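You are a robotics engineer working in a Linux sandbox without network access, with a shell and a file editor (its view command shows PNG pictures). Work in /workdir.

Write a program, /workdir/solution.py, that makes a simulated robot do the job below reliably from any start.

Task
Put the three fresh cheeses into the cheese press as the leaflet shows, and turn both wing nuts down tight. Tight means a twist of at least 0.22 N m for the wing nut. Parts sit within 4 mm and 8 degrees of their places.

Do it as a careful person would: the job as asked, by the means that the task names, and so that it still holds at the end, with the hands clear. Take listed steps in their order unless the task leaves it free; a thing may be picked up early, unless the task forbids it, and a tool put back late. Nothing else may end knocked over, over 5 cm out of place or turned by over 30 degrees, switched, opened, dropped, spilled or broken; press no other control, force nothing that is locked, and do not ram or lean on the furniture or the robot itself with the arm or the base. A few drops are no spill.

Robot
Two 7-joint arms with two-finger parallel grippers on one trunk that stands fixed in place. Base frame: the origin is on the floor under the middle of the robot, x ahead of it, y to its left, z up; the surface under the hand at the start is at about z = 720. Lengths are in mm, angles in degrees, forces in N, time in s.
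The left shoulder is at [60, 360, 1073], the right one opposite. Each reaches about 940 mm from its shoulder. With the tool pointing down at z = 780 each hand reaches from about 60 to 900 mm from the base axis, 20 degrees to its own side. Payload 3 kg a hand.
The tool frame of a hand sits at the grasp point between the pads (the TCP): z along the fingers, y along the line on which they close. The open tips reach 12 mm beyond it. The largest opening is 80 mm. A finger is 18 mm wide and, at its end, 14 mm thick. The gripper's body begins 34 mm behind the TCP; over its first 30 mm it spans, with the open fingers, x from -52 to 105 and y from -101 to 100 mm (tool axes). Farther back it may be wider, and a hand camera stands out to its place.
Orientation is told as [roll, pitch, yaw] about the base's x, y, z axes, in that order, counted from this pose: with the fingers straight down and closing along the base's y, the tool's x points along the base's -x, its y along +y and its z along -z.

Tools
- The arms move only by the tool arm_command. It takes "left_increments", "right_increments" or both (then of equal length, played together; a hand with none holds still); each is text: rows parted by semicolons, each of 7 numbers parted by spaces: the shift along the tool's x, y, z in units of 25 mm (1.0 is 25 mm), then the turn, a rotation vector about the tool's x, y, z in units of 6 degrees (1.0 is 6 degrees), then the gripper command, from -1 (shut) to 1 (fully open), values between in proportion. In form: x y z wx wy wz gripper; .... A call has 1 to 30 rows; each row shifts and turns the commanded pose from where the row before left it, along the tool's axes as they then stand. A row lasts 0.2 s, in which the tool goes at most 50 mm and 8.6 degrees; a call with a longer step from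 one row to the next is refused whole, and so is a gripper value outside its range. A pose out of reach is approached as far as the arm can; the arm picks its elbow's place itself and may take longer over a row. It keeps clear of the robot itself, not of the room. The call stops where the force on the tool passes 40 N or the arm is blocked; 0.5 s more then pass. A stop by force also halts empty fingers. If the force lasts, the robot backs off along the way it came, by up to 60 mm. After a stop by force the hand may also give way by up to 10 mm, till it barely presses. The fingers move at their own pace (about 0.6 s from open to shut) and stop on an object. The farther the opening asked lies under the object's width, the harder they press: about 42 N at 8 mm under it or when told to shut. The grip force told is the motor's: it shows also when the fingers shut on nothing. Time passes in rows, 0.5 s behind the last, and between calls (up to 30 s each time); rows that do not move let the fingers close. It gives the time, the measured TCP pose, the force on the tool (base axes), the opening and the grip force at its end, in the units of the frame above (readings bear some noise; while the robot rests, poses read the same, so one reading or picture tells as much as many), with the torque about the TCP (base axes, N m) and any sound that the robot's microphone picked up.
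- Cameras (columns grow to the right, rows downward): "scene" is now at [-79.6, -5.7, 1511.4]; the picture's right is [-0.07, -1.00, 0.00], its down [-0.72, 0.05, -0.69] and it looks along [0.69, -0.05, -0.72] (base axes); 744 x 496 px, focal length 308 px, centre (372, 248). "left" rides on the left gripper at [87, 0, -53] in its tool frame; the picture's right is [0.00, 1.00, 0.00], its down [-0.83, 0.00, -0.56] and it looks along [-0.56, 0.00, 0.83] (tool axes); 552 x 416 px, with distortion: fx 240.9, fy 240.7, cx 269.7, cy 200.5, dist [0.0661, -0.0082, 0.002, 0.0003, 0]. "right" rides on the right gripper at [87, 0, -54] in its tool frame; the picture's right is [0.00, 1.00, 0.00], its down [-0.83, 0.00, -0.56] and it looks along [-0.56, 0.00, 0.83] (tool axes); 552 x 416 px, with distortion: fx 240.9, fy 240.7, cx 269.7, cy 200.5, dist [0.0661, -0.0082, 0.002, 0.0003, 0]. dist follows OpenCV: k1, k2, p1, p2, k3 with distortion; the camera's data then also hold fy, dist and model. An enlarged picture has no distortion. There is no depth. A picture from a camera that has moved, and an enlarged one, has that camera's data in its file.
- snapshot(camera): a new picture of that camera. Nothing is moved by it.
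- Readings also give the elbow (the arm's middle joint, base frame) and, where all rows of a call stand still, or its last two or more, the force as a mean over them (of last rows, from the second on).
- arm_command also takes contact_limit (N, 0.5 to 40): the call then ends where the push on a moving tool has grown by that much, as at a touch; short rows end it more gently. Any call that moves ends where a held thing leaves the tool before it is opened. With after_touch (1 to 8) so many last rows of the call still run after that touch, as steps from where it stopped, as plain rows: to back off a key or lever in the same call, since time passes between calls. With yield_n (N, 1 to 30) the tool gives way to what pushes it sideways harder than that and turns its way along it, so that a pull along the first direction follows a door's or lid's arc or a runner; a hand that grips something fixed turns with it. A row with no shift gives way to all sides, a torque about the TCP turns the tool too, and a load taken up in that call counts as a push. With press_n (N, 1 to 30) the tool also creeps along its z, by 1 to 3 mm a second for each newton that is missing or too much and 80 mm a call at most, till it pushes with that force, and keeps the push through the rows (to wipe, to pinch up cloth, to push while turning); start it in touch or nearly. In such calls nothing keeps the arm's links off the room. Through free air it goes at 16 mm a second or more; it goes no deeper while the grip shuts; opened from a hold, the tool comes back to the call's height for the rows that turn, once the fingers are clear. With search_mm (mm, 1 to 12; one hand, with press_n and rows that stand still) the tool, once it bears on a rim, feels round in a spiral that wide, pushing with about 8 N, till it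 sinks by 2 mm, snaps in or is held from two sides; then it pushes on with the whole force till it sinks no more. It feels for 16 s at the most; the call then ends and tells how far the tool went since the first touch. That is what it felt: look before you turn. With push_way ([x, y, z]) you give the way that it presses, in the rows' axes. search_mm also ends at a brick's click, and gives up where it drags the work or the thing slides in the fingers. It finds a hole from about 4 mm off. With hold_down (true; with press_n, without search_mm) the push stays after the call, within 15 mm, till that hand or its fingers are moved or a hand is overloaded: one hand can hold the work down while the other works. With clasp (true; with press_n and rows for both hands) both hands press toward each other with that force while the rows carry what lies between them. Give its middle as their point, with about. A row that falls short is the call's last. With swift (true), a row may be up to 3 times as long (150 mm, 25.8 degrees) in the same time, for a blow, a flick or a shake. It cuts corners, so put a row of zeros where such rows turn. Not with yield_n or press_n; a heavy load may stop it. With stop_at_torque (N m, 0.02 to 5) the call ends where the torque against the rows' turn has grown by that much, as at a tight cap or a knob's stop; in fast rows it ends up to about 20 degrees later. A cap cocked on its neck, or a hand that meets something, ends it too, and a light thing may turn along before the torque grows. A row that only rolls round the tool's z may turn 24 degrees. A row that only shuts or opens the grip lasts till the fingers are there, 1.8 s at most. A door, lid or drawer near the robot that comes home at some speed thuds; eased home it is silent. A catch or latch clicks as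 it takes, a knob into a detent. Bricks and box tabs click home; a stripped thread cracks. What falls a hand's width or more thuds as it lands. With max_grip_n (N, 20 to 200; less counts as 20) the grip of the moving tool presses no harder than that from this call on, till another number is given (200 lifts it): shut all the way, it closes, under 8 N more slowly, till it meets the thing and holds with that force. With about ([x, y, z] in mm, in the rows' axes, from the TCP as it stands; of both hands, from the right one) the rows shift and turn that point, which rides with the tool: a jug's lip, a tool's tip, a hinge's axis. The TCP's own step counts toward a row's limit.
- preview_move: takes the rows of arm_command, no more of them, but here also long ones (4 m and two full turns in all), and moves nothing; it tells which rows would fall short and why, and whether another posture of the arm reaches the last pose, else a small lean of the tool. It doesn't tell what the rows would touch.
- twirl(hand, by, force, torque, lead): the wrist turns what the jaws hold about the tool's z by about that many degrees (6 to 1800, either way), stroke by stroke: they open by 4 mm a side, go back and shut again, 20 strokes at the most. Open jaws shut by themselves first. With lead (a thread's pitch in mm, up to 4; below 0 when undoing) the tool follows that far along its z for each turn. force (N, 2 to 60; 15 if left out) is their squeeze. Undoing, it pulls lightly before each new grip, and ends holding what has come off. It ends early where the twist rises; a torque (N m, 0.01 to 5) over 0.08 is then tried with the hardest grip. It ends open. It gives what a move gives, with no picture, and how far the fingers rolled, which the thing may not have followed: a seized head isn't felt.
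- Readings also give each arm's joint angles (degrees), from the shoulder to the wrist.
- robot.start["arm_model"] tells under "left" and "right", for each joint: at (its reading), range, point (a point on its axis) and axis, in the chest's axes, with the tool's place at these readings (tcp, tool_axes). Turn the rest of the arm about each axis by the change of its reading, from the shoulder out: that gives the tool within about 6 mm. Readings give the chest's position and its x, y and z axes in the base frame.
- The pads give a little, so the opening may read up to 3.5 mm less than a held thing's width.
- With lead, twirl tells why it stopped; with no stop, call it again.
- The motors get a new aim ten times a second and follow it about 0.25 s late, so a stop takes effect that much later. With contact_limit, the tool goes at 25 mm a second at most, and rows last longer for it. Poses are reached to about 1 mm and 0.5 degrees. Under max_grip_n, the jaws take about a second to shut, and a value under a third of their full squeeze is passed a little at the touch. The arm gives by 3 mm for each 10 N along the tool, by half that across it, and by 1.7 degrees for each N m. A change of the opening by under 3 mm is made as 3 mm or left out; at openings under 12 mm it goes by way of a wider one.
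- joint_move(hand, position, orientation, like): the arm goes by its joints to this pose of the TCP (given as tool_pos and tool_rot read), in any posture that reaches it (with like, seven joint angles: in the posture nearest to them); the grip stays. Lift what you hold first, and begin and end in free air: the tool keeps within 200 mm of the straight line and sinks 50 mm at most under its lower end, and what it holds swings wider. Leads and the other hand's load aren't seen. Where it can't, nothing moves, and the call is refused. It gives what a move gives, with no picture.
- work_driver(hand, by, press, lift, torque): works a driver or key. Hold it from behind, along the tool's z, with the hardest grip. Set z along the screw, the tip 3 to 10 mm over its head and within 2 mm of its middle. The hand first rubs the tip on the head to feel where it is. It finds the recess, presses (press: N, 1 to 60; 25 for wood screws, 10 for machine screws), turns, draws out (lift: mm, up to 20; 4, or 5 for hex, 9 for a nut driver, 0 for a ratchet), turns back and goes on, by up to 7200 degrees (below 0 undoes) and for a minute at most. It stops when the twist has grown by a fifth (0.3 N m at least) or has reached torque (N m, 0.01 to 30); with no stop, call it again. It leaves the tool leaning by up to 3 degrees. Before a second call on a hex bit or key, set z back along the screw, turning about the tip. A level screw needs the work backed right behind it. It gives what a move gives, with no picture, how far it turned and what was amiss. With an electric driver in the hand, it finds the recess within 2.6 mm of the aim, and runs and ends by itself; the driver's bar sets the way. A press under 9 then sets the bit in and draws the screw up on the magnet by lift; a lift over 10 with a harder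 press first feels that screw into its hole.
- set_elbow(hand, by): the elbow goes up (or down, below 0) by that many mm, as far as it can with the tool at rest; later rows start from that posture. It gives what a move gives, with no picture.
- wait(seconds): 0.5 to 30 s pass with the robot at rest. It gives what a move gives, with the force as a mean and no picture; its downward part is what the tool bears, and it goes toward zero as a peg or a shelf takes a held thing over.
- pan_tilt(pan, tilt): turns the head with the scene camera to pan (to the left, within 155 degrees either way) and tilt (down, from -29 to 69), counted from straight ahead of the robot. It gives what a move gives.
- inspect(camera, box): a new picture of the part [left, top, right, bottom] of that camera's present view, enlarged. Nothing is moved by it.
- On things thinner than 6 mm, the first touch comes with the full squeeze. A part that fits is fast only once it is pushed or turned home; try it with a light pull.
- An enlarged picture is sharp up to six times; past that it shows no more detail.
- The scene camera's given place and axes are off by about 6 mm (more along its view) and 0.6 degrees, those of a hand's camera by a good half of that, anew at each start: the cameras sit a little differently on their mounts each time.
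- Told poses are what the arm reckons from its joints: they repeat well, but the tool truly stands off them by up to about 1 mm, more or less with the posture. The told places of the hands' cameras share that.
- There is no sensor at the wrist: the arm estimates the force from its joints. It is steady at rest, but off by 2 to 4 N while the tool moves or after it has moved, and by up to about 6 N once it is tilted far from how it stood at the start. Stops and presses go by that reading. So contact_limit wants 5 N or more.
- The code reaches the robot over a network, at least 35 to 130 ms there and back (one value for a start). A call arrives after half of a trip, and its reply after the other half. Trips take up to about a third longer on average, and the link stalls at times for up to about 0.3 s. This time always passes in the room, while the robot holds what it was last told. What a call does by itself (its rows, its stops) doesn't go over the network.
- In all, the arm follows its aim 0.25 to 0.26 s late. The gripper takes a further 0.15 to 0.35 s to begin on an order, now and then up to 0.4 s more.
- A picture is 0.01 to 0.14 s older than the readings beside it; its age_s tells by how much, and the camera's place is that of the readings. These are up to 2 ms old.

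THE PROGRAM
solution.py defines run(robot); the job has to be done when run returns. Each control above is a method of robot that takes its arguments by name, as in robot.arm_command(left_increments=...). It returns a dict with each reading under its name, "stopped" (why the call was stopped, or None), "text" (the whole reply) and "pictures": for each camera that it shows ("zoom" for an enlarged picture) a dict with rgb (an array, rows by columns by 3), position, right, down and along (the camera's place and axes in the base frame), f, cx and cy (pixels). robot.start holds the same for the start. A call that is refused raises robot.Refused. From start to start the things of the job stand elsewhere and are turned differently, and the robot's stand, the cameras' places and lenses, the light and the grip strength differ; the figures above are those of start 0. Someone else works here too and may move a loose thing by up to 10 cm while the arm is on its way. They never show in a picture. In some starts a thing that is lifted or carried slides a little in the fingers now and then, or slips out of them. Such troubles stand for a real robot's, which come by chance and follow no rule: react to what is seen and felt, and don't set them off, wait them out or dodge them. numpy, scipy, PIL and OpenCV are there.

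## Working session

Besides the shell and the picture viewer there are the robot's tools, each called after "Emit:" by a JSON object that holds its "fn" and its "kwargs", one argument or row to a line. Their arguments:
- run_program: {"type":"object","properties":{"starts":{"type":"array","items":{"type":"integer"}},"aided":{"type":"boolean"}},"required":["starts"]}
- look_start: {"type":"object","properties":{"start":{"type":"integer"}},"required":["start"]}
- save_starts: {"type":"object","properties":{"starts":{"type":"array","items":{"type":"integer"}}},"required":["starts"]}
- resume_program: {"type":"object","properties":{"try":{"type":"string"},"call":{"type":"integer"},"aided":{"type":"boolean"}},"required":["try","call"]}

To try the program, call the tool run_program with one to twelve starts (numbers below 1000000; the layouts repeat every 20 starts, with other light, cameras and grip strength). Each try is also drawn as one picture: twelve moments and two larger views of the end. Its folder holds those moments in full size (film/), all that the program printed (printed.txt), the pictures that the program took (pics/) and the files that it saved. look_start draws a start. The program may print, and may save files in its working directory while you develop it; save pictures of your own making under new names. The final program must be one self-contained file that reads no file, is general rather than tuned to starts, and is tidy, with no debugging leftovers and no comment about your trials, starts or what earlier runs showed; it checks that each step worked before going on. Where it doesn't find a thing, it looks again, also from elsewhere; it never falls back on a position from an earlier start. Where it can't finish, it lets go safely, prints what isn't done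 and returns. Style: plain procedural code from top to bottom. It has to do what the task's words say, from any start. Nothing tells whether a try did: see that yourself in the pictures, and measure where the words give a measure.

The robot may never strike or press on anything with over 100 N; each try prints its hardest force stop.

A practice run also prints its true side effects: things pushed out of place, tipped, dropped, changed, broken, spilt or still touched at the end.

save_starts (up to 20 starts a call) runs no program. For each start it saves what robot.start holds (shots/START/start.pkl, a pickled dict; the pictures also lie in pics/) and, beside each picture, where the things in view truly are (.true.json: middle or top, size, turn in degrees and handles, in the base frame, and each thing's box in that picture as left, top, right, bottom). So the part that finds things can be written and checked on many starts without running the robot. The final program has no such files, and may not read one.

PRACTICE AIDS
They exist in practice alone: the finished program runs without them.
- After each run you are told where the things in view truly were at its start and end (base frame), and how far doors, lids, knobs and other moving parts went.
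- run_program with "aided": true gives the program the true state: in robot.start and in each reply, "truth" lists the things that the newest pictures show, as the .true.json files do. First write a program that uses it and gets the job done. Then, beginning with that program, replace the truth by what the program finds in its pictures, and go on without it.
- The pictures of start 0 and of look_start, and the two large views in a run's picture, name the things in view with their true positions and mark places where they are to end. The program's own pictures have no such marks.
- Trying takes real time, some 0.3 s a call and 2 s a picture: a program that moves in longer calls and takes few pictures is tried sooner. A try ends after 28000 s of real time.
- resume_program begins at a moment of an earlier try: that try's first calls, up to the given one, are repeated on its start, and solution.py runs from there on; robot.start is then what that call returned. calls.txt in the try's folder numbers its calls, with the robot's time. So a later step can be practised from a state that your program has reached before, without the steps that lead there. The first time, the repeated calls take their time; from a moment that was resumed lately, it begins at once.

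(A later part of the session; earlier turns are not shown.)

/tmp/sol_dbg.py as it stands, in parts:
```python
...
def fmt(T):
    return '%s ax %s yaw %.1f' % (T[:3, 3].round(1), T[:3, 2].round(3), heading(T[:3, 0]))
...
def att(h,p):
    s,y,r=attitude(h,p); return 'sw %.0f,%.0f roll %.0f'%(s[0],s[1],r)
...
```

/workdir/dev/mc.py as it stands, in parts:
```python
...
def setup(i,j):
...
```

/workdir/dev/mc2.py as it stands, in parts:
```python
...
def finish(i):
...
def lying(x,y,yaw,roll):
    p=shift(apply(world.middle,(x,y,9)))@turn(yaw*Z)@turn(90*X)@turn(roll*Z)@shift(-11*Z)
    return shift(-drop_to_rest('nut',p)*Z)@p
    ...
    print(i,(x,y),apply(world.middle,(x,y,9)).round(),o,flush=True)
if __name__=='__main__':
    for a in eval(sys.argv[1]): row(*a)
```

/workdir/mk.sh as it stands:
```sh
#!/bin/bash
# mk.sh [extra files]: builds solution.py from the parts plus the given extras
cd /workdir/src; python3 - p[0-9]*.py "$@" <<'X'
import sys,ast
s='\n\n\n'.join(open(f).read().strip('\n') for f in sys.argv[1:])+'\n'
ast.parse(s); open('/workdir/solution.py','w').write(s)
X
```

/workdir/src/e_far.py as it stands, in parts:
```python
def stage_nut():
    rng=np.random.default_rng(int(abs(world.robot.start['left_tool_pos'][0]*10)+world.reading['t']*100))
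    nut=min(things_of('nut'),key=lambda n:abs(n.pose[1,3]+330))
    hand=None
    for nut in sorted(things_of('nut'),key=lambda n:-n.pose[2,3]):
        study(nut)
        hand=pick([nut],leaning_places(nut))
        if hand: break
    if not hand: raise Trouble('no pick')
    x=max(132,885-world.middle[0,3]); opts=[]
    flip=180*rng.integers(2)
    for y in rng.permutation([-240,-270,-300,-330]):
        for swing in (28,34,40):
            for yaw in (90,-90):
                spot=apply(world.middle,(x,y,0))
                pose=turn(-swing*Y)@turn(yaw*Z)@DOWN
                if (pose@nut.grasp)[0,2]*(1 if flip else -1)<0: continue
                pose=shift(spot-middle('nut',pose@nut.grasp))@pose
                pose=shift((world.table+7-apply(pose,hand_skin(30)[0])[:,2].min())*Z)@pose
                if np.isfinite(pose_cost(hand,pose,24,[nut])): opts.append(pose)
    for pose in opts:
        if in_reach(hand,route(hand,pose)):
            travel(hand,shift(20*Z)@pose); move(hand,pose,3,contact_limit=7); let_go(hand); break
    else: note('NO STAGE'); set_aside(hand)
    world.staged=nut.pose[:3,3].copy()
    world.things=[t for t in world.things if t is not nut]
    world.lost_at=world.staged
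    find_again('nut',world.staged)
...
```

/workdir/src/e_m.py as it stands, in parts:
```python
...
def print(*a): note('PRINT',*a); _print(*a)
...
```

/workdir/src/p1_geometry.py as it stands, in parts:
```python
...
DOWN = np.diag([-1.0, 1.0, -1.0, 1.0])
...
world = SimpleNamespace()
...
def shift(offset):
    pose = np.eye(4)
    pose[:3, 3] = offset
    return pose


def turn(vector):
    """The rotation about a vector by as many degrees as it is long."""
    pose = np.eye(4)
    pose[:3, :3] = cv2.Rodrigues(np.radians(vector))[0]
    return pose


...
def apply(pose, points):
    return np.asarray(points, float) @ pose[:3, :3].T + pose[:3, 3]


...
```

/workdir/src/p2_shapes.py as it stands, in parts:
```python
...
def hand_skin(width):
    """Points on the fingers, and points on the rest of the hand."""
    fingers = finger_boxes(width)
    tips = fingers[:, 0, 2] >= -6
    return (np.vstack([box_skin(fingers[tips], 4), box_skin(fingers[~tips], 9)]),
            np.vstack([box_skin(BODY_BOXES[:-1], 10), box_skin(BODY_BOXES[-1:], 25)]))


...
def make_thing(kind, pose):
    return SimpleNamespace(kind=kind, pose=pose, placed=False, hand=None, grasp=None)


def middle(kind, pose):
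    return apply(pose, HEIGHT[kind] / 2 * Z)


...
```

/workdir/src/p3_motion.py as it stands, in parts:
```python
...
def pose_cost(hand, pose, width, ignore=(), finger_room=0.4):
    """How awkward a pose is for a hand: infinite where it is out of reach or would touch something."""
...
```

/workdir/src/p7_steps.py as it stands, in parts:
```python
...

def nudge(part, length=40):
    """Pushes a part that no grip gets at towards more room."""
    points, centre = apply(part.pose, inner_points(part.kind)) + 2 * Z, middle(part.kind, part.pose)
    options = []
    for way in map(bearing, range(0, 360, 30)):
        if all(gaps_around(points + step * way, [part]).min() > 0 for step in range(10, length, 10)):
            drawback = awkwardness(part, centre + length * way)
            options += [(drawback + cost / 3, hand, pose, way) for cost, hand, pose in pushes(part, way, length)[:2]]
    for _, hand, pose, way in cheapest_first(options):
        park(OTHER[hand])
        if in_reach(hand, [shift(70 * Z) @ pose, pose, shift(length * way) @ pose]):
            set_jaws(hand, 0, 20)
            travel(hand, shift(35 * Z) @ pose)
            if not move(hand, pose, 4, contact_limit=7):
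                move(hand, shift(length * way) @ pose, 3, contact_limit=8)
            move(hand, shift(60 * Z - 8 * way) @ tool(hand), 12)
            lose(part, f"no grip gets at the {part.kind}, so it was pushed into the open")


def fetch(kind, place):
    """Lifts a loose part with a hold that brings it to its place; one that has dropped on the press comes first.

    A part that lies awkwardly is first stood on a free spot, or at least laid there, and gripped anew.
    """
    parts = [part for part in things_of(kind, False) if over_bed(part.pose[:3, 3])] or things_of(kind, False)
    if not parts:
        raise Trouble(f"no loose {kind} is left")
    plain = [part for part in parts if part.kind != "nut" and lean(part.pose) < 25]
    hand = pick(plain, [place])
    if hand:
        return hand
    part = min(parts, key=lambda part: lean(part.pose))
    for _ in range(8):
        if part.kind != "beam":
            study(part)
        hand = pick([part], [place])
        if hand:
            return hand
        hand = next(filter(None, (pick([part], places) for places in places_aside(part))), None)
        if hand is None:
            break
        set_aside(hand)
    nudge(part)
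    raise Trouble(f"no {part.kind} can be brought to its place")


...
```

```bash
cd /workdir && export OMP_NUM_THREADS=1 && python3 - <<'X'
s=open('src/e_far.py').read()
s=s.replace("""                if np.isfinite(pose_cost(hand,pose,24,[nut])): opts.append(pose)
""","""                for up in range(0,40,3):
                    if np.isfinite(pose_cost(hand,shift(up*Z)@pose,24,[nut])): opts.append((up,shift(up*Z)@pose)); break
    opts=[p for _,p in sorted(opts,key=lambda o:o[0]//6)]
""").replace("for swing in (28,34,40):","for swing in (12,16,20,24,28,34):").replace("x=max(132,885-world.middle[0,3])","x=max(130,880-world.middle[0,3])")
open('src/e_far.py','w').write(s)
X
cat > dev/mc3.py <<'X'
exec(open('/workdir/dev/mc2.py').read().split("if __name__=='__main__':\n    for a")[0])
src=open('/workdir/src/p7_steps.py').read()
exec(src[src.index('def nudge'):src.index('def fetch')])
def travel(h,p): print('  travel',h,apply(inv(world.middle),p[:3,3]).round(),att(h,p),'close',p[:3,1].round(1)); world.p=p
def move(h,p,*a,**k): print('  move',apply(inv(world.middle),p[:3,3]).round())
def stage(i):
    setup(i,i); x=max(130,880-world.middle[0,3])
    for y in (-240,-330):
        o=[]
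        for swing in (12,16,20,24,28,34):
            for yaw in (90,-90):
                spot=apply(world.middle,(x,y,0)); pose=shift(spot)@turn(-swing*Y)@turn(yaw*Z)@DOWN
                pose=shift((world.table+7-apply(pose,hand_skin(30)[0])[:,2].min())*Z)@pose
                o.append(next((up for up in range(0,40,3) if np.isfinite(pose_cost('right',shift(up*Z)@pose,24))),None))
        print(i,y,o)
if sys.argv[1]=='s':
    for i in (10,4,0,8): stage(i)
else:
  for i,x,y,yaw,roll in ((10,128,-237,116,18.5),(4,135,-300,270,18.5),(8,128,-237,116,18.5)):
    finish(i); n=make_thing('nut',lying(x,y,yaw,roll)); world.things.append(n); t0=time.process_time()
    print(i,fmt(n.pose))
    try: nudge(n); print('  none')
    except Trouble as e: pass
    print('  %.0fs'%(time.process_time()-t0),flush=True)
X
cd dev; (timeout 100 python3 mc3.py s > /tmp/s.out 2>&1 &); timeout 100 python3 mc3.py n; cat /tmp/s.out
```

```text
  travel right [11. -0. 80.] sw 0,-0 roll 24 close [-1.  0.  0.]
  move [11. -0. 50.]
  move [-798.  -32. -720.]
  move [-770.   83. -660.]
10 [ 877.2 -353.6  729. ] ax [0.9  0.44 0.  ] yaw 116.0
  travel right [ 129. -276.   52.] sw -0,-15 roll -43 close [0. 1. 0.]
  move [ 129. -276.   17.]
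  move [ 128. -236.   17.]
  move [-770.   75. -660.]
  6s
  travel right [12.  1. 80.] sw 0,-0 roll 25 close [-1. -0.  0.]
  move [12.  1. 50.]
  move [-804.   -3. -720.]
  move [-769.   92. -660.]
4 [ 915.4 -391.8  729. ] ax [-1.  0.  0.] yaw -90.0
  travel right [ 135. -259.   53.] sw -0,-30 roll 134 close [-0. -1.  0.]
  move [ 135. -259.   18.]
  move [ 135. -299.   18.]
  move [-769.  100. -660.]
  6s
8 [ 853.8 -260.1  729. ] ax [0.9  0.44 0.  ] yaw 116.0
  travel right [ 129. -191.   54.] sw 11,-11 roll -56 close [-0.   1.   0.2]
  move [ 129. -191.   19.]
  move [ 128. -231.   19.]
  move [-729.   47. -660.]
  7s
10 -240 [15, 15, 18, 18, 24, 24, 27, 27, 33, 33, 39, 39]
10 -330 [21, 21, 3, 3, 6, 6, 15, 15, 21, 21, 30, 30]
4 -240 [None, None, 15, 15, 6, 6, 12, 12, 18, 18, 24, 24]
4 -330 [None, None, 24, 24, 3, 3, 3, 3, 3, 3, 12, 12]
0 -240 [None, None, None, None, 39, 39, 21, 21, 6, 6, 12, 12]
0 -330 [None, None, None, None, 30, 30, 36, 36, None, None, None, None]
8 -240 [33, 33, 27, 27, 33, 33, 39, 39, None, None, None, None]
8 -330 [27, 27, 12, 12, 0, 0, 0, 0, 3, 3, 12, 12]
```

```bash
cd /workdir && sed -i 's/for y in rng.permutation(\[-240,-270,-300,-330\]):/for y in rng.permutation([-240,-270,-300,-330,-360]):/' src/e_far.py && ./mk.sh dbg.py e_m.py e_far.py
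```

```text
(no output)
```

Emit:
{"fn": "run_program", "kwargs": {
  "starts": [210,230,250,270,290,224,244,264,284,304,208,228],
  "aided": true
}}

```text
start 210: the program ran to its end; ended at 207 s after 124 calls; force stops 0; side effects: none; picture: runs/062_start210/film.png
truly, at the start (base frame, mm): press bed middle [816.0, -109.0, 802.0], turned -92.0 degrees; cheese mould middle [779.0, 199.0, 761.0], turned 3.0 degrees; fresh cheese middle [754.0, -328.0, 752.0], turned -89.0 degrees; wooden follower middle [693.0, 200.0, 751.0], turned -7.0 degrees; cheese mould middle [910.0, 147.0, 756.0], turned 178.0 degrees; fresh cheese middle [745.0, -417.0, 752.0], turned -172.0 degrees; wooden follower middle [908.0, 293.0, 747.0], turned 21.0 degrees; cheese mould middle [721.0, 316.0, 761.0], turned 26.0 degrees; fresh cheese middle [665.0, -461.0, 752.0], turned 169.0 degrees; wooden follower middle [639.0, 122.0, 746.0], turned -4.0 degrees; press beam middle [694.0, -105.0, 751.0], turned -92.0 degrees; wing nut middle [674.0, -549.0, 729.0], turned -46.0 degrees; wing nut middle [849.0, -306.0, 739.0], turned -40.0 degrees; draining board middle [766.0, -107.0, 731.0], turned -92.0 degrees
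truly, at the end (base frame, mm): press bed middle [816.0, -109.0, 802.0], turned -92.0 degrees; cheese mould middle [779.0, 199.0, 761.0], turned 3.0 degrees; fresh cheese middle [754.0, -328.0, 752.0], turned -89.0 degrees; wooden follower middle [693.0, 200.0, 751.0], turned -7.0 degrees; cheese mould middle [911.0, 147.0, 756.0], turned 178.0 degrees; fresh cheese middle [745.0, -417.0, 752.0], turned -172.0 degrees; wooden follower middle [908.0, 293.0, 747.0], turned 21.0 degrees; cheese mould middle [721.0, 316.0, 761.0], turned 26.0 degrees; fresh cheese middle [665.0, -461.0, 752.0], turned 169.0 degrees; wooden follower middle [639.0, 122.0, 746.0], turned -4.0 degrees; press beam middle [694.0, -105.0, 751.0], turned -92.0 degrees; wing nut middle [674.0, -549.0, 729.0], turned -46.0 degrees; wing nut middle [614.0, -41.0, 729.0], turned -92.0 degrees; wrapped cheese middle [645.0, -770.0, 740.0], turned -94.0 degrees
The press is filled and both nuts are tight.

start 230: the program ran to its end; ended at 883 s after 371 calls; force stops 0; side effects: none; picture: runs/062_start230/film.png
truly, at the start (base frame, mm): press bed middle [816.0, -108.0, 802.0], turned -92.0 degrees; cheese mould middle [779.0, 199.0, 761.0], turned 3.0 degrees; fresh cheese middle [754.0, -328.0, 752.0], turned -89.0 degrees; wooden follower middle [693.0, 201.0, 751.0], turned -7.0 degrees; cheese mould middle [910.0, 148.0, 756.0], turned 178.0 degrees; fresh cheese middle [745.0, -416.0, 752.0], turned -172.0 degrees; wooden follower middle [908.0, 294.0, 747.0], turned 21.0 degrees; cheese mould middle [721.0, 316.0, 761.0], turned 26.0 degrees; fresh cheese middle [665.0, -461.0, 752.0], turned 169.0 degrees; wooden follower middle [639.0, 122.0, 746.0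], turned -4.0 degrees; press beam middle [694.0, -105.0, 751.0], turned -92.0 degrees; wing nut middle [674.0, -549.0, 729.0], turned -46.0 degrees; wing nut middle [849.0, -306.0, 739.0], turned -40.0 degrees; draining board middle [766.0, -107.0, 731.0], turned -92.0 degrees
truly, at the end (base frame, mm): press bed middle [816.0, -108.0, 802.0], turned -92.0 degrees; cheese mould middle [779.0, 199.0, 761.0], turned 3.0 degrees; fresh cheese middle [754.0, -328.0, 752.0], turned -89.0 degrees; wooden follower middle [693.0, 201.0, 751.0], turned -7.0 degrees; cheese mould middle [911.0, 148.0, 756.0], turned 178.0 degrees; fresh cheese middle [745.0, -416.0, 752.0], turned -172.0 degrees; wooden follower middle [908.0, 294.0, 747.0], turned 21.0 degrees; cheese mould middle [721.0, 316.0, 761.0], turned 26.0 degrees; fresh cheese middle [665.0, -461.0, 752.0], turned 169.0 degrees; wooden follower middle [639.0, 122.0, 746.0], turned -4.0 degrees; press beam middle [694.0, -104.0, 751.0], turned -92.0 degrees; wing nut middle [872.0, -424.0, 729.0], turned -63.0 degrees; wing nut middle [851.0, -306.0, 739.0], turned -40.0 degrees; wrapped cheese middle [645.0, -770.0, 740.0], turned -94.0 degrees
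stage: the nut has slipped out of the right hand
get: no grip gets at the nut, so it was pushed into the open
get: no grip gets at the nut, so it was pushed into the open
get: no grip gets at the nut, so it was pushed into the open
get: no grip gets at the nut, so it was pushed into the open
get: no grip gets at the nut, so it was pushed into the open
get: no grip gets at the nut, so it was pushed into the open
get: no grip gets at the nut, so it was pushed into the open
get: no grip gets at the nut, so it was pushed into the open
get: no grip gets at the nut, so it was pushed into the open
get: no grip gets at the nut, so it was pushed into the open
Not done: get

start 250: the program ran to its end; ended at 210 s after 125 calls; force stops 0; side effects: none; picture: runs/062_start250/film.png
truly, at the start (base frame, mm): press bed middle [816.0, -109.0, 802.0], turned -92.0 degrees; cheese mould middle [779.0, 199.0, 761.0], turned 3.0 degrees; fresh cheese middle [754.0, -328.0, 752.0], turned -89.0 degrees; wooden follower middle [693.0, 200.0, 751.0], turned -7.0 degrees; cheese mould middle [910.0, 147.0, 756.0], turned 178.0 degrees; fresh cheese middle [745.0, -417.0, 752.0], turned -172.0 degrees; wooden follower middle [908.0, 293.0, 747.0], turned 21.0 degrees; cheese mould middle [721.0, 316.0, 761.0], turned 26.0 degrees; fresh cheese middle [665.0, -461.0, 752.0], turned 169.0 degrees; wooden follower middle [639.0, 122.0, 746.0], turned -4.0 degrees; press beam middle [694.0, -105.0, 751.0], turned -92.0 degrees; wing nut middle [674.0, -549.0, 729.0], turned -46.0 degrees; wing nut middle [849.0, -306.0, 739.0], turned -40.0 degrees; draining board middle [766.0, -107.0, 731.0], turned -92.0 degrees
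truly, at the end (base frame, mm): press bed middle [816.0, -109.0, 802.0], turned -92.0 degrees; cheese mould middle [779.0, 199.0, 761.0], turned 3.0 degrees; fresh cheese middle [754.0, -328.0, 752.0], turned -89.0 degrees; wooden follower middle [693.0, 200.0, 751.0], turned -7.0 degrees; cheese mould middle [911.0, 147.0, 756.0], turned 178.0 degrees; fresh cheese middle [745.0, -417.0, 752.0], turned -172.0 degrees; wooden follower middle [908.0, 293.0, 747.0], turned 21.0 degrees; cheese mould middle [721.0, 316.0, 761.0], turned 26.0 degrees; fresh cheese middle [665.0, -461.0, 752.0], turned 169.0 degrees; wooden follower middle [639.0, 122.0, 746.0], turned -4.0 degrees; press beam middle [694.0, -105.0, 751.0], turned -92.0 degrees; wing nut middle [674.0, -549.0, 729.0], turned -46.0 degrees; wing nut middle [615.0, -4.0, 729.0], turned -122.0 degrees; wrapped cheese middle [645.0, -770.0, 740.0], turned -94.0 degrees
The press is filled and both nuts are tight.

start 270: the program ran to its end; ended at 210 s after 125 calls; force stops 0; side effects: none; picture: runs/062_start270/film.png
truly, at the start (base frame, mm): press bed middle [816.0, -109.0, 802.0], turned -92.0 degrees; cheese mould middle [779.0, 199.0, 761.0], turned 3.0 degrees; fresh cheese middle [754.0, -328.0, 752.0], turned -89.0 degrees; wooden follower middle [693.0, 200.0, 751.0], turned -7.0 degrees; cheese mould middle [910.0, 147.0, 756.0], turned 178.0 degrees; fresh cheese middle [745.0, -417.0, 752.0], turned -172.0 degrees; wooden follower middle [908.0, 293.0, 747.0], turned 21.0 degrees; cheese mould middle [721.0, 316.0, 761.0], turned 26.0 degrees; fresh cheese middle [665.0, -461.0, 752.0], turned 169.0 degrees; wooden follower middle [639.0, 122.0, 746.0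], turned -4.0 degrees; press beam middle [694.0, -105.0, 751.0], turned -92.0 degrees; wing nut middle [674.0, -549.0, 729.0], turned -46.0 degrees; wing nut middle [849.0, -306.0, 739.0], turned -40.0 degrees; draining board middle [766.0, -107.0, 731.0], turned -92.0 degrees
truly, at the end (base frame, mm): press bed middle [816.0, -109.0, 802.0], turned -92.0 degrees; cheese mould middle [779.0, 199.0, 761.0], turned 3.0 degrees; fresh cheese middle [754.0, -328.0, 752.0], turned -89.0 degrees; wooden follower middle [693.0, 200.0, 751.0], turned -7.0 degrees; cheese mould middle [911.0, 147.0, 756.0], turned 178.0 degrees; fresh cheese middle [745.0, -417.0, 752.0], turned -172.0 degrees; wooden follower middle [908.0, 293.0, 747.0], turned 21.0 degrees; cheese mould middle [721.0, 316.0, 761.0], turned 26.0 degrees; fresh cheese middle [665.0, -461.0, 752.0], turned 169.0 degrees; wooden follower middle [639.0, 122.0, 746.0], turned -4.0 degrees; press beam middle [694.0, -105.0, 751.0], turned -92.0 degrees; wing nut middle [674.0, -549.0, 729.0], turned -46.0 degrees; wing nut middle [614.0, -3.0, 729.0], turned -122.0 degrees; wrapped cheese middle [645.0, -770.0, 740.0], turned -94.0 degrees
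The press is filled and both nuts are tight.

start 290: the program ran to its end; ended at 762 s after 329 calls; force stops 2, the hardest at 45 N; side effects: none; picture: runs/062_start290/film.png
truly, at the start (base frame, mm): press bed middle [816.0, -109.0, 802.0], turned -92.0 degrees; cheese mould middle [779.0, 199.0, 761.0], turned 3.0 degrees; fresh cheese middle [754.0, -328.0, 752.0], turned -89.0 degrees; wooden follower middle [693.0, 200.0, 751.0], turned -7.0 degrees; cheese mould middle [910.0, 147.0, 756.0], turned 178.0 degrees; fresh cheese middle [745.0, -417.0, 752.0], turned -172.0 degrees; wooden follower middle [908.0, 293.0, 747.0], turned 21.0 degrees; cheese mould middle [721.0, 316.0, 761.0], turned 26.0 degrees; fresh cheese middle [665.0, -461.0, 752.0], turned 169.0 degrees; wooden follower middle [639.0, 122.0, 746.0], turned -4.0 degrees; press beam middle [694.0, -105.0, 751.0], turned -92.0 degrees; wing nut middle [674.0, -549.0, 729.0], turned -46.0 degrees; wing nut middle [849.0, -306.0, 739.0], turned -40.0 degrees; draining board middle [766.0, -107.0, 731.0], turned -92.0 degrees
truly, at the end (base frame, mm): press bed middle [843.0, -220.0, 802.0], turned -79.0 degrees; cheese mould middle [779.0, 198.0, 761.0], turned 3.0 degrees; fresh cheese middle [754.0, -328.0, 752.0], turned -89.0 degrees; wooden follower middle [693.0, 200.0, 751.0], turned -7.0 degrees; cheese mould middle [911.0, 147.0, 756.0], turned 178.0 degrees; fresh cheese middle [745.0, -417.0, 752.0], turned -172.0 degrees; wooden follower middle [908.0, 293.0, 747.0], turned 21.0 degrees; cheese mould middle [721.0, 315.0, 761.0], turned 26.0 degrees; fresh cheese middle [665.0, -461.0, 752.0], turned 169.0 degrees; wooden follower middle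 [639.0, 122.0, 746.0], turned -4.0 degrees; press beam middle [694.0, -105.0, 751.0], turned -92.0 degrees; wing nut middle [674.0, -549.0, 729.0], turned -46.0 degrees; wing nut middle [903.0, -367.0, 729.0], turned 101.0 degrees; wrapped cheese middle [645.0, -770.0, 740.0], turned -94.0 degrees
get: no grip gets at the nut, so it was pushed into the open
get: no grip gets at the nut, so it was pushed into the open
get: no grip gets at the nut, so it was pushed into the open
get: no grip gets at the nut, so it was pushed into the open
get: no grip gets at the nut, so it was pushed into the open
get: the right hand does not get to its place
get: a nut is not where it was
get: NO PUSH
get: NO PUSH
get: NO PUSH
Not done: get

start 224: the program ran to its end; ended at 215 s after 128 calls; force stops 0; side effects: none; picture: runs/062_start224/film.png
truly, at the start (base frame, mm): press bed middle [820.0, -90.0, 802.0], turned -90.0 degrees; cheese mould middle [699.0, 136.0, 761.0], turned -179.0 degrees; fresh cheese middle [700.0, -286.0, 752.0], turned 36.0 degrees; wooden follower middle [638.0, 38.0, 746.0], turned -2.0 degrees; cheese mould middle [795.0, 159.0, 761.0], turned 125.0 degrees; fresh cheese middle [798.0, -530.0, 746.0], turned -32.0 degrees; wooden follower middle [901.0, 153.0, 747.0], turned -51.0 degrees; cheese mould middle [745.0, 359.0, 756.0], turned 12.0 degrees; fresh cheese middle [712.0, -369.0, 752.0], turned 22.0 degrees; wooden follower middle [832.0, 345.0, 748.0], turned 34.0 degrees; press beam middle [698.0, -90.0, 751.0], turned -90.0 degrees; wing nut middle [636.0, -504.0, 729.0], turned 95.0 degrees; wing nut middle [783.0, -363.0, 739.0], turned 16.0 degrees; draining board middle [770.0, -90.0, 731.0], turned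 -90.0 degrees
truly, at the end (base frame, mm): press bed middle [820.0, -90.0, 802.0], turned -90.0 degrees; cheese mould middle [699.0, 136.0, 761.0], turned -179.0 degrees; fresh cheese middle [700.0, -286.0, 752.0], turned 36.0 degrees; wooden follower middle [638.0, 38.0, 746.0], turned -2.0 degrees; cheese mould middle [795.0, 159.0, 761.0], turned 125.0 degrees; fresh cheese middle [798.0, -530.0, 746.0], turned -32.0 degrees; wooden follower middle [901.0, 153.0, 747.0], turned -51.0 degrees; cheese mould middle [745.0, 359.0, 756.0], turned 12.0 degrees; fresh cheese middle [712.0, -369.0, 752.0], turned 22.0 degrees; wooden follower middle [832.0, 345.0, 748.0], turned 34.0 degrees; press beam middle [698.0, -90.0, 751.0], turned -90.0 degrees; wing nut middle [617.0, -128.0, 729.0], turned -91.0 degrees; wing nut middle [783.0, -363.0, 739.0], turned 16.0 degrees; wrapped cheese middle [645.0, -770.0, 740.0], turned -94.0 degrees
The press is filled and both nuts are tight.

start 244: the program ran to its end; ended at 218 s after 127 calls; force stops 0; side effects: none; picture: runs/062_start244/film.png
truly, at the start (base frame, mm): press bed middle [820.0, -90.0, 802.0], turned -90.0 degrees; cheese mould middle [699.0, 136.0, 761.0], turned -179.0 degrees; fresh cheese middle [700.0, -286.0, 752.0], turned 36.0 degrees; wooden follower middle [638.0, 38.0, 746.0], turned -2.0 degrees; cheese mould middle [795.0, 159.0, 761.0], turned 125.0 degrees; fresh cheese middle [798.0, -530.0, 746.0], turned -32.0 degrees; wooden follower middle [901.0, 153.0, 747.0], turned -51.0 degrees; cheese mould middle [745.0, 359.0, 756.0], turned 12.0 degrees; fresh cheese middle [712.0, -369.0, 752.0], turned 22.0 degrees; wooden follower middle [832.0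, 345.0, 748.0], turned 34.0 degrees; press beam middle [698.0, -90.0, 751.0], turned -90.0 degrees; wing nut middle [636.0, -504.0, 729.0], turned 95.0 degrees; wing nut middle [783.0, -363.0, 739.0], turned 16.0 degrees; draining board middle [770.0, -90.0, 731.0], turned -90.0 degrees
truly, at the end (base frame, mm): 
The press is filled and both nuts are tight.

start 264: the program ran to its end; ended at 483 s after 227 calls; force stops 0; side effects: none; picture: runs/062_start264/film.png
truly, at the start (base frame, mm): press bed middle [820.0, -90.0, 802.0], turned -90.0 degrees; cheese mould middle [699.0, 136.0, 761.0], turned -179.0 degrees; fresh cheese middle [700.0, -286.0, 752.0], turned 36.0 degrees; wooden follower middle [638.0, 38.0, 746.0], turned -2.0 degrees; cheese mould middle [795.0, 159.0, 761.0], turned 125.0 degrees; fresh cheese middle [798.0, -530.0, 746.0], turned -32.0 degrees; wooden follower middle [901.0, 153.0, 747.0], turned -51.0 degrees; cheese mould middle [745.0, 359.0, 756.0], turned 12.0 degrees; fresh cheese middle [712.0, -369.0, 752.0], turned 22.0 degrees; wooden follower middle [832.0, 345.0, 748.0], turned 34.0 degrees; press beam middle [698.0, -90.0, 751.0], turned -90.0 degrees; wing nut middle [636.0, -504.0, 729.0], turned 95.0 degrees; wing nut middle [783.0, -363.0, 739.0], turned 16.0 degrees; draining board middle [770.0, -90.0, 731.0], turned -90.0 degrees
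truly, at the end (base frame, mm): press bed middle [820.0, -90.0, 802.0], turned -90.0 degrees; cheese mould middle [699.0, 136.0, 761.0], turned -179.0 degrees; fresh cheese middle [700.0, -286.0, 752.0], turned 36.0 degrees; wooden follower middle [637.0, 38.0, 746.0], turned -2.0 degrees; cheese mould middle [795.0, 159.0, 761.0], turned 125.0 degrees; fresh cheese middle [798.0, -530.0, 746.0], turned -32.0 degrees; wooden follower middle [901.0, 153.0, 746.0], turned -51.0 degrees; cheese mould middle [745.0, 359.0, 756.0], turned 12.0 degrees; fresh cheese middle [712.0, -369.0, 752.0], turned 22.0 degrees; wooden follower middle [832.0, 345.0, 748.0], turned 34.0 degrees; press beam middle [698.0, -90.0, 751.0], turned -90.0 degrees; wing nut middle [903.0, -492.0, 728.0], turned 103.0 degrees; wing nut middle [617.0, -129.0, 731.0], turned 91.0 degrees; wrapped cheese middle [645.0, -770.0, 740.0], turned -94.0 degrees
get: no grip gets at the nut, so it was pushed into the open
get: no grip gets at the nut, so it was pushed into the open
get: no grip gets at the nut, so it was pushed into the open
get: no grip gets at the nut, so it was pushed into the open
The press is filled and both nuts are tight.

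start 284: the program ran to its end; ended at 880 s after 357 calls; force stops 0; side effects: none; picture: runs/062_start284/film.png
truly, at the start (base frame, mm): press bed middle [820.0, -90.0, 802.0], turned -90.0 degrees; cheese mould middle [699.0, 136.0, 761.0], turned -179.0 degrees; fresh cheese middle [700.0, -286.0, 752.0], turned 36.0 degrees; wooden follower middle [638.0, 38.0, 746.0], turned -2.0 degrees; cheese mould middle [795.0, 159.0, 761.0], turned 125.0 degrees; fresh cheese middle [798.0, -530.0, 746.0], turned -32.0 degrees; wooden follower middle [901.0, 153.0, 747.0], turned -51.0 degrees; cheese mould middle [745.0, 359.0, 756.0], turned 12.0 degrees; fresh cheese middle [712.0, -369.0, 752.0], turned 22.0 degrees; wooden follower middle [832.0, 345.0, 748.0], turned 34.0 degrees; press beam middle [698.0, -90.0, 751.0], turned -90.0 degrees; wing nut middle [636.0, -504.0, 729.0], turned 95.0 degrees; wing nut middle [783.0, -363.0, 739.0], turned 16.0 degrees; draining board middle [770.0, -90.0, 731.0], turned -90.0 degrees
truly, at the end (base frame, mm): press bed middle [820.0, -90.0, 802.0], turned -90.0 degrees; cheese mould middle [699.0, 136.0, 761.0], turned -179.0 degrees; fresh cheese middle [700.0, -286.0, 752.0], turned 36.0 degrees; wooden follower middle [637.0, 38.0, 746.0], turned -2.0 degrees; cheese mould middle [795.0, 159.0, 761.0], turned 125.0 degrees; fresh cheese middle [798.0, -530.0, 746.0], turned -32.0 degrees; wooden follower middle [902.0, 153.0, 746.0], turned -51.0 degrees; cheese mould middle [745.0, 359.0, 756.0], turned 12.0 degrees; fresh cheese middle [712.0, -369.0, 752.0], turned 22.0 degrees; wooden follower middle [832.0, 346.0, 748.0], turned 34.0 degrees; press beam middle [698.0,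 -90.0, 751.0], turned -90.0 degrees; wing nut middle [636.0, -504.0, 729.0], turned 95.0 degrees; wing nut middle [898.0, -453.0, 729.0], turned 42.0 degrees; wrapped cheese middle [645.0, -770.0, 740.0], turned -94.0 degrees
get: no grip gets at the nut, so it was pushed into the open
get: no grip gets at the nut, so it was pushed into the open
get: no grip gets at the nut, so it was pushed into the open
get: no grip gets at the nut, so it was pushed into the open
get: no grip gets at the nut, so it was pushed into the open
get: no grip gets at the nut, so it was pushed into the open
get: no grip gets at the nut, so it was pushed into the open
get: no grip gets at the nut, so it was pushed into the open
get: no grip gets at the nut, so it was pushed into the open
get: no grip gets at the nut, so it was pushed into the open
Not done: get

start 304: the program ran to its end; ended at 210 s after 125 calls; force stops 0; side effects: none; picture: runs/062_start304/film.png
truly, at the start (base frame, mm): press bed middle [820.0, -90.0, 802.0], turned -90.0 degrees; cheese mould middle [699.0, 136.0, 761.0], turned -179.0 degrees; fresh cheese middle [700.0, -286.0, 752.0], turned 36.0 degrees; wooden follower middle [638.0, 38.0, 746.0], turned -2.0 degrees; cheese mould middle [795.0, 159.0, 761.0], turned 125.0 degrees; fresh cheese middle [798.0, -530.0, 746.0], turned -32.0 degrees; wooden follower middle [901.0, 153.0, 747.0], turned -51.0 degrees; cheese mould middle [745.0, 359.0, 756.0], turned 12.0 degrees; fresh cheese middle [712.0, -369.0, 752.0], turned 22.0 degrees; wooden follower middle [832.0, 345.0, 748.0], turned 34.0 degrees; press beam middle [698.0, -90.0, 751.0], turned -90.0 degrees; wing nut middle [636.0, -504.0, 729.0], turned 95.0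 degrees; wing nut middle [783.0, -363.0, 739.0], turned 16.0 degrees; draining board middle [770.0, -90.0, 731.0], turned -90.0 degrees
truly, at the end (base frame, mm): press bed middle [820.0, -90.0, 802.0], turned -90.0 degrees; cheese mould middle [699.0, 136.0, 761.0], turned -179.0 degrees; fresh cheese middle [700.0, -286.0, 752.0], turned 36.0 degrees; wooden follower middle [637.0, 38.0, 746.0], turned -2.0 degrees; cheese mould middle [795.0, 159.0, 761.0], turned 125.0 degrees; fresh cheese middle [798.0, -530.0, 746.0], turned -32.0 degrees; wooden follower middle [901.0, 153.0, 746.0], turned -51.0 degrees; cheese mould middle [745.0, 359.0, 756.0], turned 12.0 degrees; fresh cheese middle [712.0, -369.0, 752.0], turned 22.0 degrees; wooden follower middle [832.0, 345.0, 748.0], turned 34.0 degrees; press beam middle [698.0, -90.0, 751.0], turned -90.0 degrees; wing nut middle [636.0, -504.0, 729.0], turned 95.0 degrees; wing nut middle [617.0, -132.0, 729.0], turned -90.0 degrees; wrapped cheese middle [645.0, -770.0, 740.0], turned -94.0 degrees
The press is filled and both nuts are tight.

start 208: the program ran to its end; ended at 233 s after 134 calls; force stops 0; side effects: none; picture: runs/062_start208/film.png
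truly, at the start (base frame, mm): press bed middle [782.0, -20.0, 802.0], turned -89.0 degrees; cheese mould middle [858.0, 399.0, 756.0], turned -2.0 degrees; fresh cheese middle [635.0, -350.0, 752.0], turned -55.0 degrees; wooden follower middle [646.0, 186.0, 751.0], turned 118.0 degrees; cheese mould middle [863.0, 181.0, 756.0], turned 71.0 degrees; fresh cheese middle [801.0, -272.0, 750.0], turned 12.0 degrees; wooden follower middle [775.0, 280.0, 751.0], turned -89.0 degrees; cheese mould middle [683.0, 386.0, 761.0], turned -126.0 degrees; fresh cheese middle [816.0, -466.0, 745.0], turned 16.0 degrees; wooden follower middle [641.0, 269.0, 751.0], turned -59.0 degrees; press beam middle [660.0, -23.0, 751.0], turned -89.0 degrees; wing nut middle [705.0, -377.0, 741.0], turned 115.0 degrees; wing nut middle [711.0, -305.0, 741.0], turned -52.0 degrees; draining board middle [732.0, -21.0, 731.0], turned -89.0 degrees
truly, at the end (base frame, mm): press bed middle [782.0, -20.0, 802.0], turned -89.0 degrees; cheese mould middle [858.0, 399.0, 756.0], turned -2.0 degrees; fresh cheese middle [635.0, -350.0, 752.0], turned -55.0 degrees; wooden follower middle [646.0, 186.0, 751.0], turned 118.0 degrees; cheese mould middle [863.0, 181.0, 756.0], turned 71.0 degrees; fresh cheese middle [801.0, -272.0, 750.0], turned 12.0 degrees; wooden follower middle [775.0, 280.0, 751.0], turned -89.0 degrees; cheese mould middle [683.0, 386.0, 761.0], turned -126.0 degrees; fresh cheese middle [816.0, -466.0, 745.0], turned 16.0 degrees; wooden follower middle [641.0, 269.0, 751.0], turned -59.0 degrees; press beam middle [660.0, -23.0, 751.0], turned -89.0 degrees; wing nut middle [616.0, -225.0, 731.0], turned 91.0 degrees; wing nut middle [711.0, -305.0, 741.0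], turned -52.0 degrees; wrapped cheese middle [595.0, -720.0, 740.0], turned -94.0 degrees; pasta box middle [690.0, -740.0, 750.0], turned -87.0 degrees
The press is filled and both nuts are tight.

start 228: the program ran to its end; ended at 200 s after 133 calls; force stops 0; side effects: none; picture: runs/062_start228/film.png
truly, at the start (base frame, mm): press bed middle [782.0, -21.0, 802.0], turned -89.0 degrees; cheese mould middle [858.0, 398.0, 756.0], turned -2.0 degrees; fresh cheese middle [635.0, -350.0, 752.0], turned -55.0 degrees; wooden follower middle [646.0, 185.0, 751.0], turned 118.0 degrees; cheese mould middle [863.0, 180.0, 756.0], turned 71.0 degrees; fresh cheese middle [800.0, -272.0, 750.0], turned 12.0 degrees; wooden follower middle [775.0, 279.0, 751.0], turned -89.0 degrees; cheese mould middle [683.0, 385.0, 761.0], turned -126.0 degrees; fresh cheese middle [816.0, -467.0, 745.0], turned 16.0 degrees; wooden follower middle [641.0, 268.0, 751.0], turned -59.0 degrees; press beam middle [660.0, -23.0, 751.0], turned -89.0 degrees; wing nut middle [705.0, -378.0, 741.0], turned 115.0 degrees; wing nut middle [711.0, -306.0, 741.0], turned -52.0 degrees; draining board middle [732.0, -22.0, 731.0], turned -89.0 degrees
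truly, at the end (base frame, mm): press bed middle [782.0, -21.0, 802.0], turned -89.0 degrees; cheese mould middle [858.0, 398.0, 756.0], turned -2.0 degrees; fresh cheese middle [635.0, -350.0, 752.0], turned -55.0 degrees; wooden follower middle [646.0, 185.0, 751.0], turned 118.0 degrees; cheese mould middle [864.0, 181.0, 756.0], turned 71.0 degrees; fresh cheese middle [800.0, -272.0, 750.0], turned 12.0 degrees; wooden follower middle [775.0, 279.0, 751.0], turned -89.0 degrees; cheese mould middle [683.0, 385.0, 761.0], turned -126.0 degrees; fresh cheese middle [816.0, -467.0, 745.0], turned 16.0 degrees; wooden follower middle [641.0, 268.0, 751.0], turned -59.0 degrees; press beam middle [660.0, -23.0, 751.0], turned -89.0 degrees; wing nut middle [617.0, -227.0, 731.0], turned 90.0 degrees; wing nut middle [711.0, -306.0, 741.0], turned -52.0 degrees; wrapped cheese middle [595.0, -720.0, 740.0], turned -94.0 degrees; pasta box middle [690.0, -740.0, 750.0], turned -87.0 degrees
The press is filled and both nuts are tight.
```

```bash
cd /workdir; cp bak/solution_058.py solution.py; for s in 230 290 264 284; do d=runs/062_start$s; echo == $d; grep "FAR NUT\|NO STAGE\|GOT\|choose\|PRINT\|grip \|STOP\|SHORT\|find_bed" $d/notes.txt | grep -v "none cpu\|is filled\|pushed into" | cut -c1-150; done; for s in 210 250 270 224 244 304 208 228; do grep -h "FAR NUT\|NO STAGE" runs/062_start$s/notes.txt; done
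```

```text
== runs/062_start230
 117.0 choose ->('board', 81) right nut at [ 857. -298.  739.] lean 90 hold [ 0. 15.  7.] 86 w 11 sw 3,-3 roll -89 cpu 34
 134.9 grip 10.5 36.6
 136.4   STOP arm_command stopped in row 5 (right hand): the held thing left the tool; the commanded pose is now the measured one
 136.4 PRINT stage: the nut has slipped out of the right hand
 164.5 choose ->('board', 81) right nut at [ 683. -541.  729.] lean 90 hold [-3. 15.  6.] 90 w 11 sw 6,6 roll -75 cpu 38
 180.8 grip 10.4 35.7
 218.1 FAR NUT [ 898.1 -442.5  729.1] ax [-1.   -0.01 -0.01] yaw -89.4 board [ 132. -331.    9.] roll 20
 277.9 FAR NUT [ 888.3 -419.5  728.9] ax [-0.98 -0.2   0.01] yaw -78.8 board [ 122. -310.    9.] roll 19
 338.1 FAR NUT [ 881.8 -438.9  728.9] ax [-0.86 -0.5   0.08] yaw -61.9 board [ 118. -333.   10.] roll 21
 405.1 find_bed_again d [-0.1 -0.3  0. ] [ 0.  -0.   0.1] ERR [  0.3  -1.2 -56. ] tilt 0.0/0 beyond 48
 425.1 FAR NUT [ 883.  -407.6  728.9] ax [-0.88 -0.47  0.07] yaw -63.6 board [ 117. -302.   10.] roll 21
 491.6 FAR NUT [ 883.1 -432.3  728.9] ax [-0.9  -0.44  0.06] yaw -65.2 board [ 118. -326.   10.] roll 21
 555.0 FAR NUT [ 882.3 -454.3  729. ] ax [-0.89 -0.45  0.06] yaw -64.9 board [ 118. -348.   10.] roll 21
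 615.1 find_bed_again d [-0.   0.2 -0. ] [ 0.  -0.   0.1] ERR [  0.3  -1.  -56. ] tilt 0.0/0 beyond 48
 634.2 FAR NUT [ 882.3 -426.3  728.9] ax [-0.88 -0.47  0.08] yaw -63.5 board [ 117. -320.   10.] roll 21
 699.7 FAR NUT [ 881.2 -449.1  728.9] ax [-0.86 -0.5   0.08] yaw -61.6 board [ 117. -344.   10.] roll 21
 755.0 FAR NUT [ 882.6 -419.4  728.9] ax [-0.87 -0.48  0.08] yaw -62.9 board [ 118. -314.   10.] roll 21
 826.0 find_bed_again d [ 0.1 -0.  -0. ] [-0.  -0.  -0.1] ERR [  0.4  -1.  -56. ] tilt 0.0/0 beyond 49
 844.8 FAR NUT [ 882.4 -443.8  728.9] ax [-0.83 -0.55  0.07] yaw -58.2 board [ 119. -339.   10.] roll 21
 882.9 PRINT Not done: get
== runs/062_start290
 114.6 choose ->('board', 81) right nut at [ 857. -298.  739.] lean 88 hold [-3. 15.  6.] 90 w 11 sw -7,-7 roll -89 cpu 38
 131.9 grip 10.5 33.7
 168.3 FAR NUT [ 877.9 -470.3  729. ] ax [ 1.   -0.04  0.  ] yaw 87.5 board [ 133. -360.    9.] roll 18
 227.9 FAR NUT [ 873.2 -446.2  729. ] ax [ 0.88  0.48 -0.  ] yaw 119.0 board [ 126. -330.    9.] roll 19
 286.1 FAR NUT [ 873.7 -414.5  729. ] ax [ 0.86  0.51 -0.01] yaw 120.7 board [ 126. -298.    9.] roll 19
 352.0 find_bed_again d [-0.2 -0.   0. ] [-0.  -0.  -0.1] ERR [  0.1  -0.5 -56. ] tilt 0.0/0 beyond 48
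 371.0 FAR NUT [ 876.2 -384.6  729. ] ax [ 0.81  0.58 -0.  ] yaw 125.7 board [ 127. -267.    9.] roll 19
 433.1 FAR NUT [ 876.4 -351.6  729. ] ax [ 0.86  0.52 -0.  ] yaw 121.1 board [ 126. -235.    9.] roll 19
 491.7 FAR NUT [ 877.2 -318.7  729. ] ax [0.86 0.51 0.01] yaw 120.7 board [ 126. -202.    9.] roll 18
 512.2   STOP arm_command stopped in row 16 (right hand): the force on the tool passed its limit at 45 N (the readings are from after th
 514.4   STOP arm_command stopped in row 4 (right hand): the force on the tool passed its limit at 40 N (the readings are from after the
 515.4 PRINT get: the right hand does not get to its place
 571.8 find_bed_again d [  27.  -110.7   -0. ] [-0.   0.  13.1] ERR [  0.2  -0.2 -56. ] tilt 0.0/0 beyond 24
 582.8 PRINT get: a nut is not where it was
 639.2 FAR NUT [ 893.3 -369.8  729. ] ax [ 0.98  0.19 -0.  ] yaw 101.3 board [ 145. -256.    9.] roll 19
 639.2 PRINT get: NO PUSH
 677.9 FAR NUT [ 893.  -369.9  729. ] ax [ 0.98  0.19 -0.  ] yaw 101.1 board [ 145. -256.    9.] roll 19
 677.9 PRINT get: NO PUSH
 725.8 find_bed_again d [-0.2  0.2  0. ] [0. 0. 0.] ERR [ -0.   -0.1 -56. ] tilt 0.0/0 beyond 23
 736.2 FAR NUT [ 893.2 -369.9  729. ] ax [ 0.98  0.19 -0.  ] yaw 101.2 board [ 145. -256.    9.] roll 18
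 736.2 PRINT get: NO PUSH
 762.3 PRINT Not done: get
== runs/062_start264
 109.8 choose ->('board', 81) right nut at [ 626. -505.  729.] lean 89 hold [ 0. 15.  6.] 90 w 11 sw -0,-1 roll 64 cpu 33
 130.1 grip 10.6 31.7
 160.5 FAR NUT [ 899.4 -360.3  733.5] ax [ 0.85 -0.03 -0.53] yaw 88.0 board [ 138. -272.    8.] roll 0
 222.6 FAR NUT [ 896.6 -393.5  733.5] ax [ 0.78  0.33 -0.54] yaw 113.2 board [ 135. -301.    8.] roll 0
 287.8 FAR NUT [ 893.7 -427.   733.5] ax [ 0.81  0.24 -0.54] yaw 106.2 board [ 132. -336.    8.] roll -0
 351.9 find_bed_again d [-1.  1. -0.] [-0.   0.   0.1] ERR [ -0.5   0.5 -56. ] tilt 0.0/0 beyond 40
 372.3 FAR NUT [ 893.1 -460.6  733.5] ax [ 0.82  0.2  -0.54] yaw 104.1 board [ 132. -370.    8.] roll 0
 435.8 FAR NUT [ 779.8 -353.1  739. ] ax [ 0.29 -0.96  0.  ] yaw 16.9 board [  13. -275.   19.] roll -0
 435.8 choose ->('board', 0) right nut at [ 780. -353.  739.] lean 90 hold [-0.  9. 19.] 55 w 40 sw 33,10 roll -117 cpu 95
 456.8 grip 40.3 31.0
 474.8 GOT IT
== runs/062_start284
 112.6 choose ->('board', 81) right nut at [ 780. -353.  739.] lean 90 hold [ 0. 15.  6.] 90 w 11 sw -0,1 roll -29 cpu 37
 131.3 grip 10.4 30.6
 164.5 FAR NUT [ 900.9 -390.7  733.5] ax [ 0.84 -0.02 -0.54] yaw 88.5 board [ 139. -301.    8.] roll 0
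 228.3 FAR NUT [ 886.7 -407.1  729. ] ax [ 1.   -0.03 -0.  ] yaw 88.4 board [ 127. -317.    9.] roll 19
 295.1 FAR NUT [ 885.4 -434.9  729.1] ax [ 0.9  -0.43 -0.01] yaw 64.5 board [ 124. -349.    9.] roll 18
 361.3 find_bed_again d [ 0.1  0.  -0. ] [-0.  0. -0.] ERR [  0.   -1.2 -56. ] tilt 0.0/0 beyond 41
 382.3 FAR NUT [ 887.3 -462.1  729. ] ax [ 0.8  -0.6   0.01] yaw 52.6 board [ 125. -379.    9.] roll 18
 451.1 FAR NUT [ 886.7 -459.9  729. ] ax [ 0.83 -0.55  0.01] yaw 56.4 board [ 125. -376.    9.] roll 18
 519.5 FAR NUT [ 886.7 -457.   729. ] ax [ 0.83 -0.55  0.  ] yaw 56.6 board [ 125. -373.    9.] roll 19
 587.2 find_bed_again d [0.1 0.  0. ] [-0. -0.  0.] ERR [  0.1  -1.1 -56. ] tilt 0.0/0 beyond 41
 608.2 FAR NUT [ 886.4 -454.2  729. ] ax [ 0.83 -0.56 -0.  ] yaw 55.9 board [ 124. -370.    9.] roll 19
 676.8 FAR NUT [ 886.2 -452.2  729. ] ax [ 0.83 -0.55  0.01] yaw 56.3 board [ 124. -368.    9.] roll 18
 745.7 FAR NUT [ 886.8 -446.1  729.1] ax [ 0.77 -0.64 -0.01] yaw 50.4 board [ 124. -363.    9.] roll 19
 812.5 find_bed_again d [ 0.1 -0.2 -0. ] [-0.  0.  0.] ERR [  0.2  -1.3 -56. ] tilt 0.0/0 beyond 41
 833.7 FAR NUT [ 889.4 -414.2  729. ] ax [ 0.75 -0.67 -0.01] yaw 48.4 board [ 127. -331.    9.] roll 19
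 879.7 PRINT Not done: get
 154.6 FAR NUT [ 890.5 -439.4  733.5] ax [-0.84  0.   -0.54] yaw -90.3 board [ 127. -328.    8.] roll -0
 159.1 FAR NUT [ 892.8 -410.9  733.5] ax [-0.85  0.01 -0.53] yaw -90.5 board [ 127. -300.    8.] roll 0
 158.9 FAR NUT [ 892.7 -407.7  733.4] ax [-0.85  0.   -0.53] yaw -90.0 board [ 126. -298.    8.] roll 0
 168.5 FAR NUT [ 907.  -421.2  733.3] ax [-0.86  0.02 -0.5 ] yaw -90.7 board [ 128. -330.    8.] roll 0
 158.3 FAR NUT [ 897.  -422.7  733.8] ax [ 0.84  0.   -0.54] yaw 89.4 board [ 139. -331.    8.] roll -0
 163.8 FAR NUT [ 906.3 -361.1  733.5] ax [-0.85  0.01 -0.53] yaw -90.6 board [ 128. -270.    8.] roll -0
 171.9 FAR NUT [ 892.5 -349.6  733.4] ax [-0.85  0.02 -0.52] yaw -91.6 board [ 144. -330.    8.] roll -0
 156.6 FAR NUT [ 878.5 -377.3  729. ] ax [ 1.    0.02 -0.  ] yaw 91.1 board [ 151. -359.    9.] roll 19
```

```bash
cd /workdir; for d in runs/058_* runs/059_*; do cmp solution.py $d/solution.py || echo DIFFERS $d; done; echo "tries: $(ls -d runs/058_* runs/059_* | wc -l)"; echo "done: $(grep -l 'both nuts are tight' runs/05[89]_*/printed.txt | wc -l)"; echo "slips: $(cat runs/05[89]_*/printed.txt | grep -c slipped) in $(grep -l slipped runs/05[89]_*/printed.txt | wc -l) tries"; cat runs/05[89]_*/printed.txt | grep -v "slipped\|are tight" | sed 's/.*: //' | sort | uniq -c; grep -n "open(\|pickle\|truth\|note(" solution.py; python3 -c "import solution; print(callable(solution.run))"; rm -rf __pycache__
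```

```text
tries: 24
done: 24
slips: 24 in 9 tries
      3 a cheese is not where it was
      1 a follower is not where it was
      2 a mould is not where it was
      1 a nut is not where it was
      1 the cheese does not go down to its seat
      1 the mould does not go down to its seat
      1 the right hand does not get to its place
True
```

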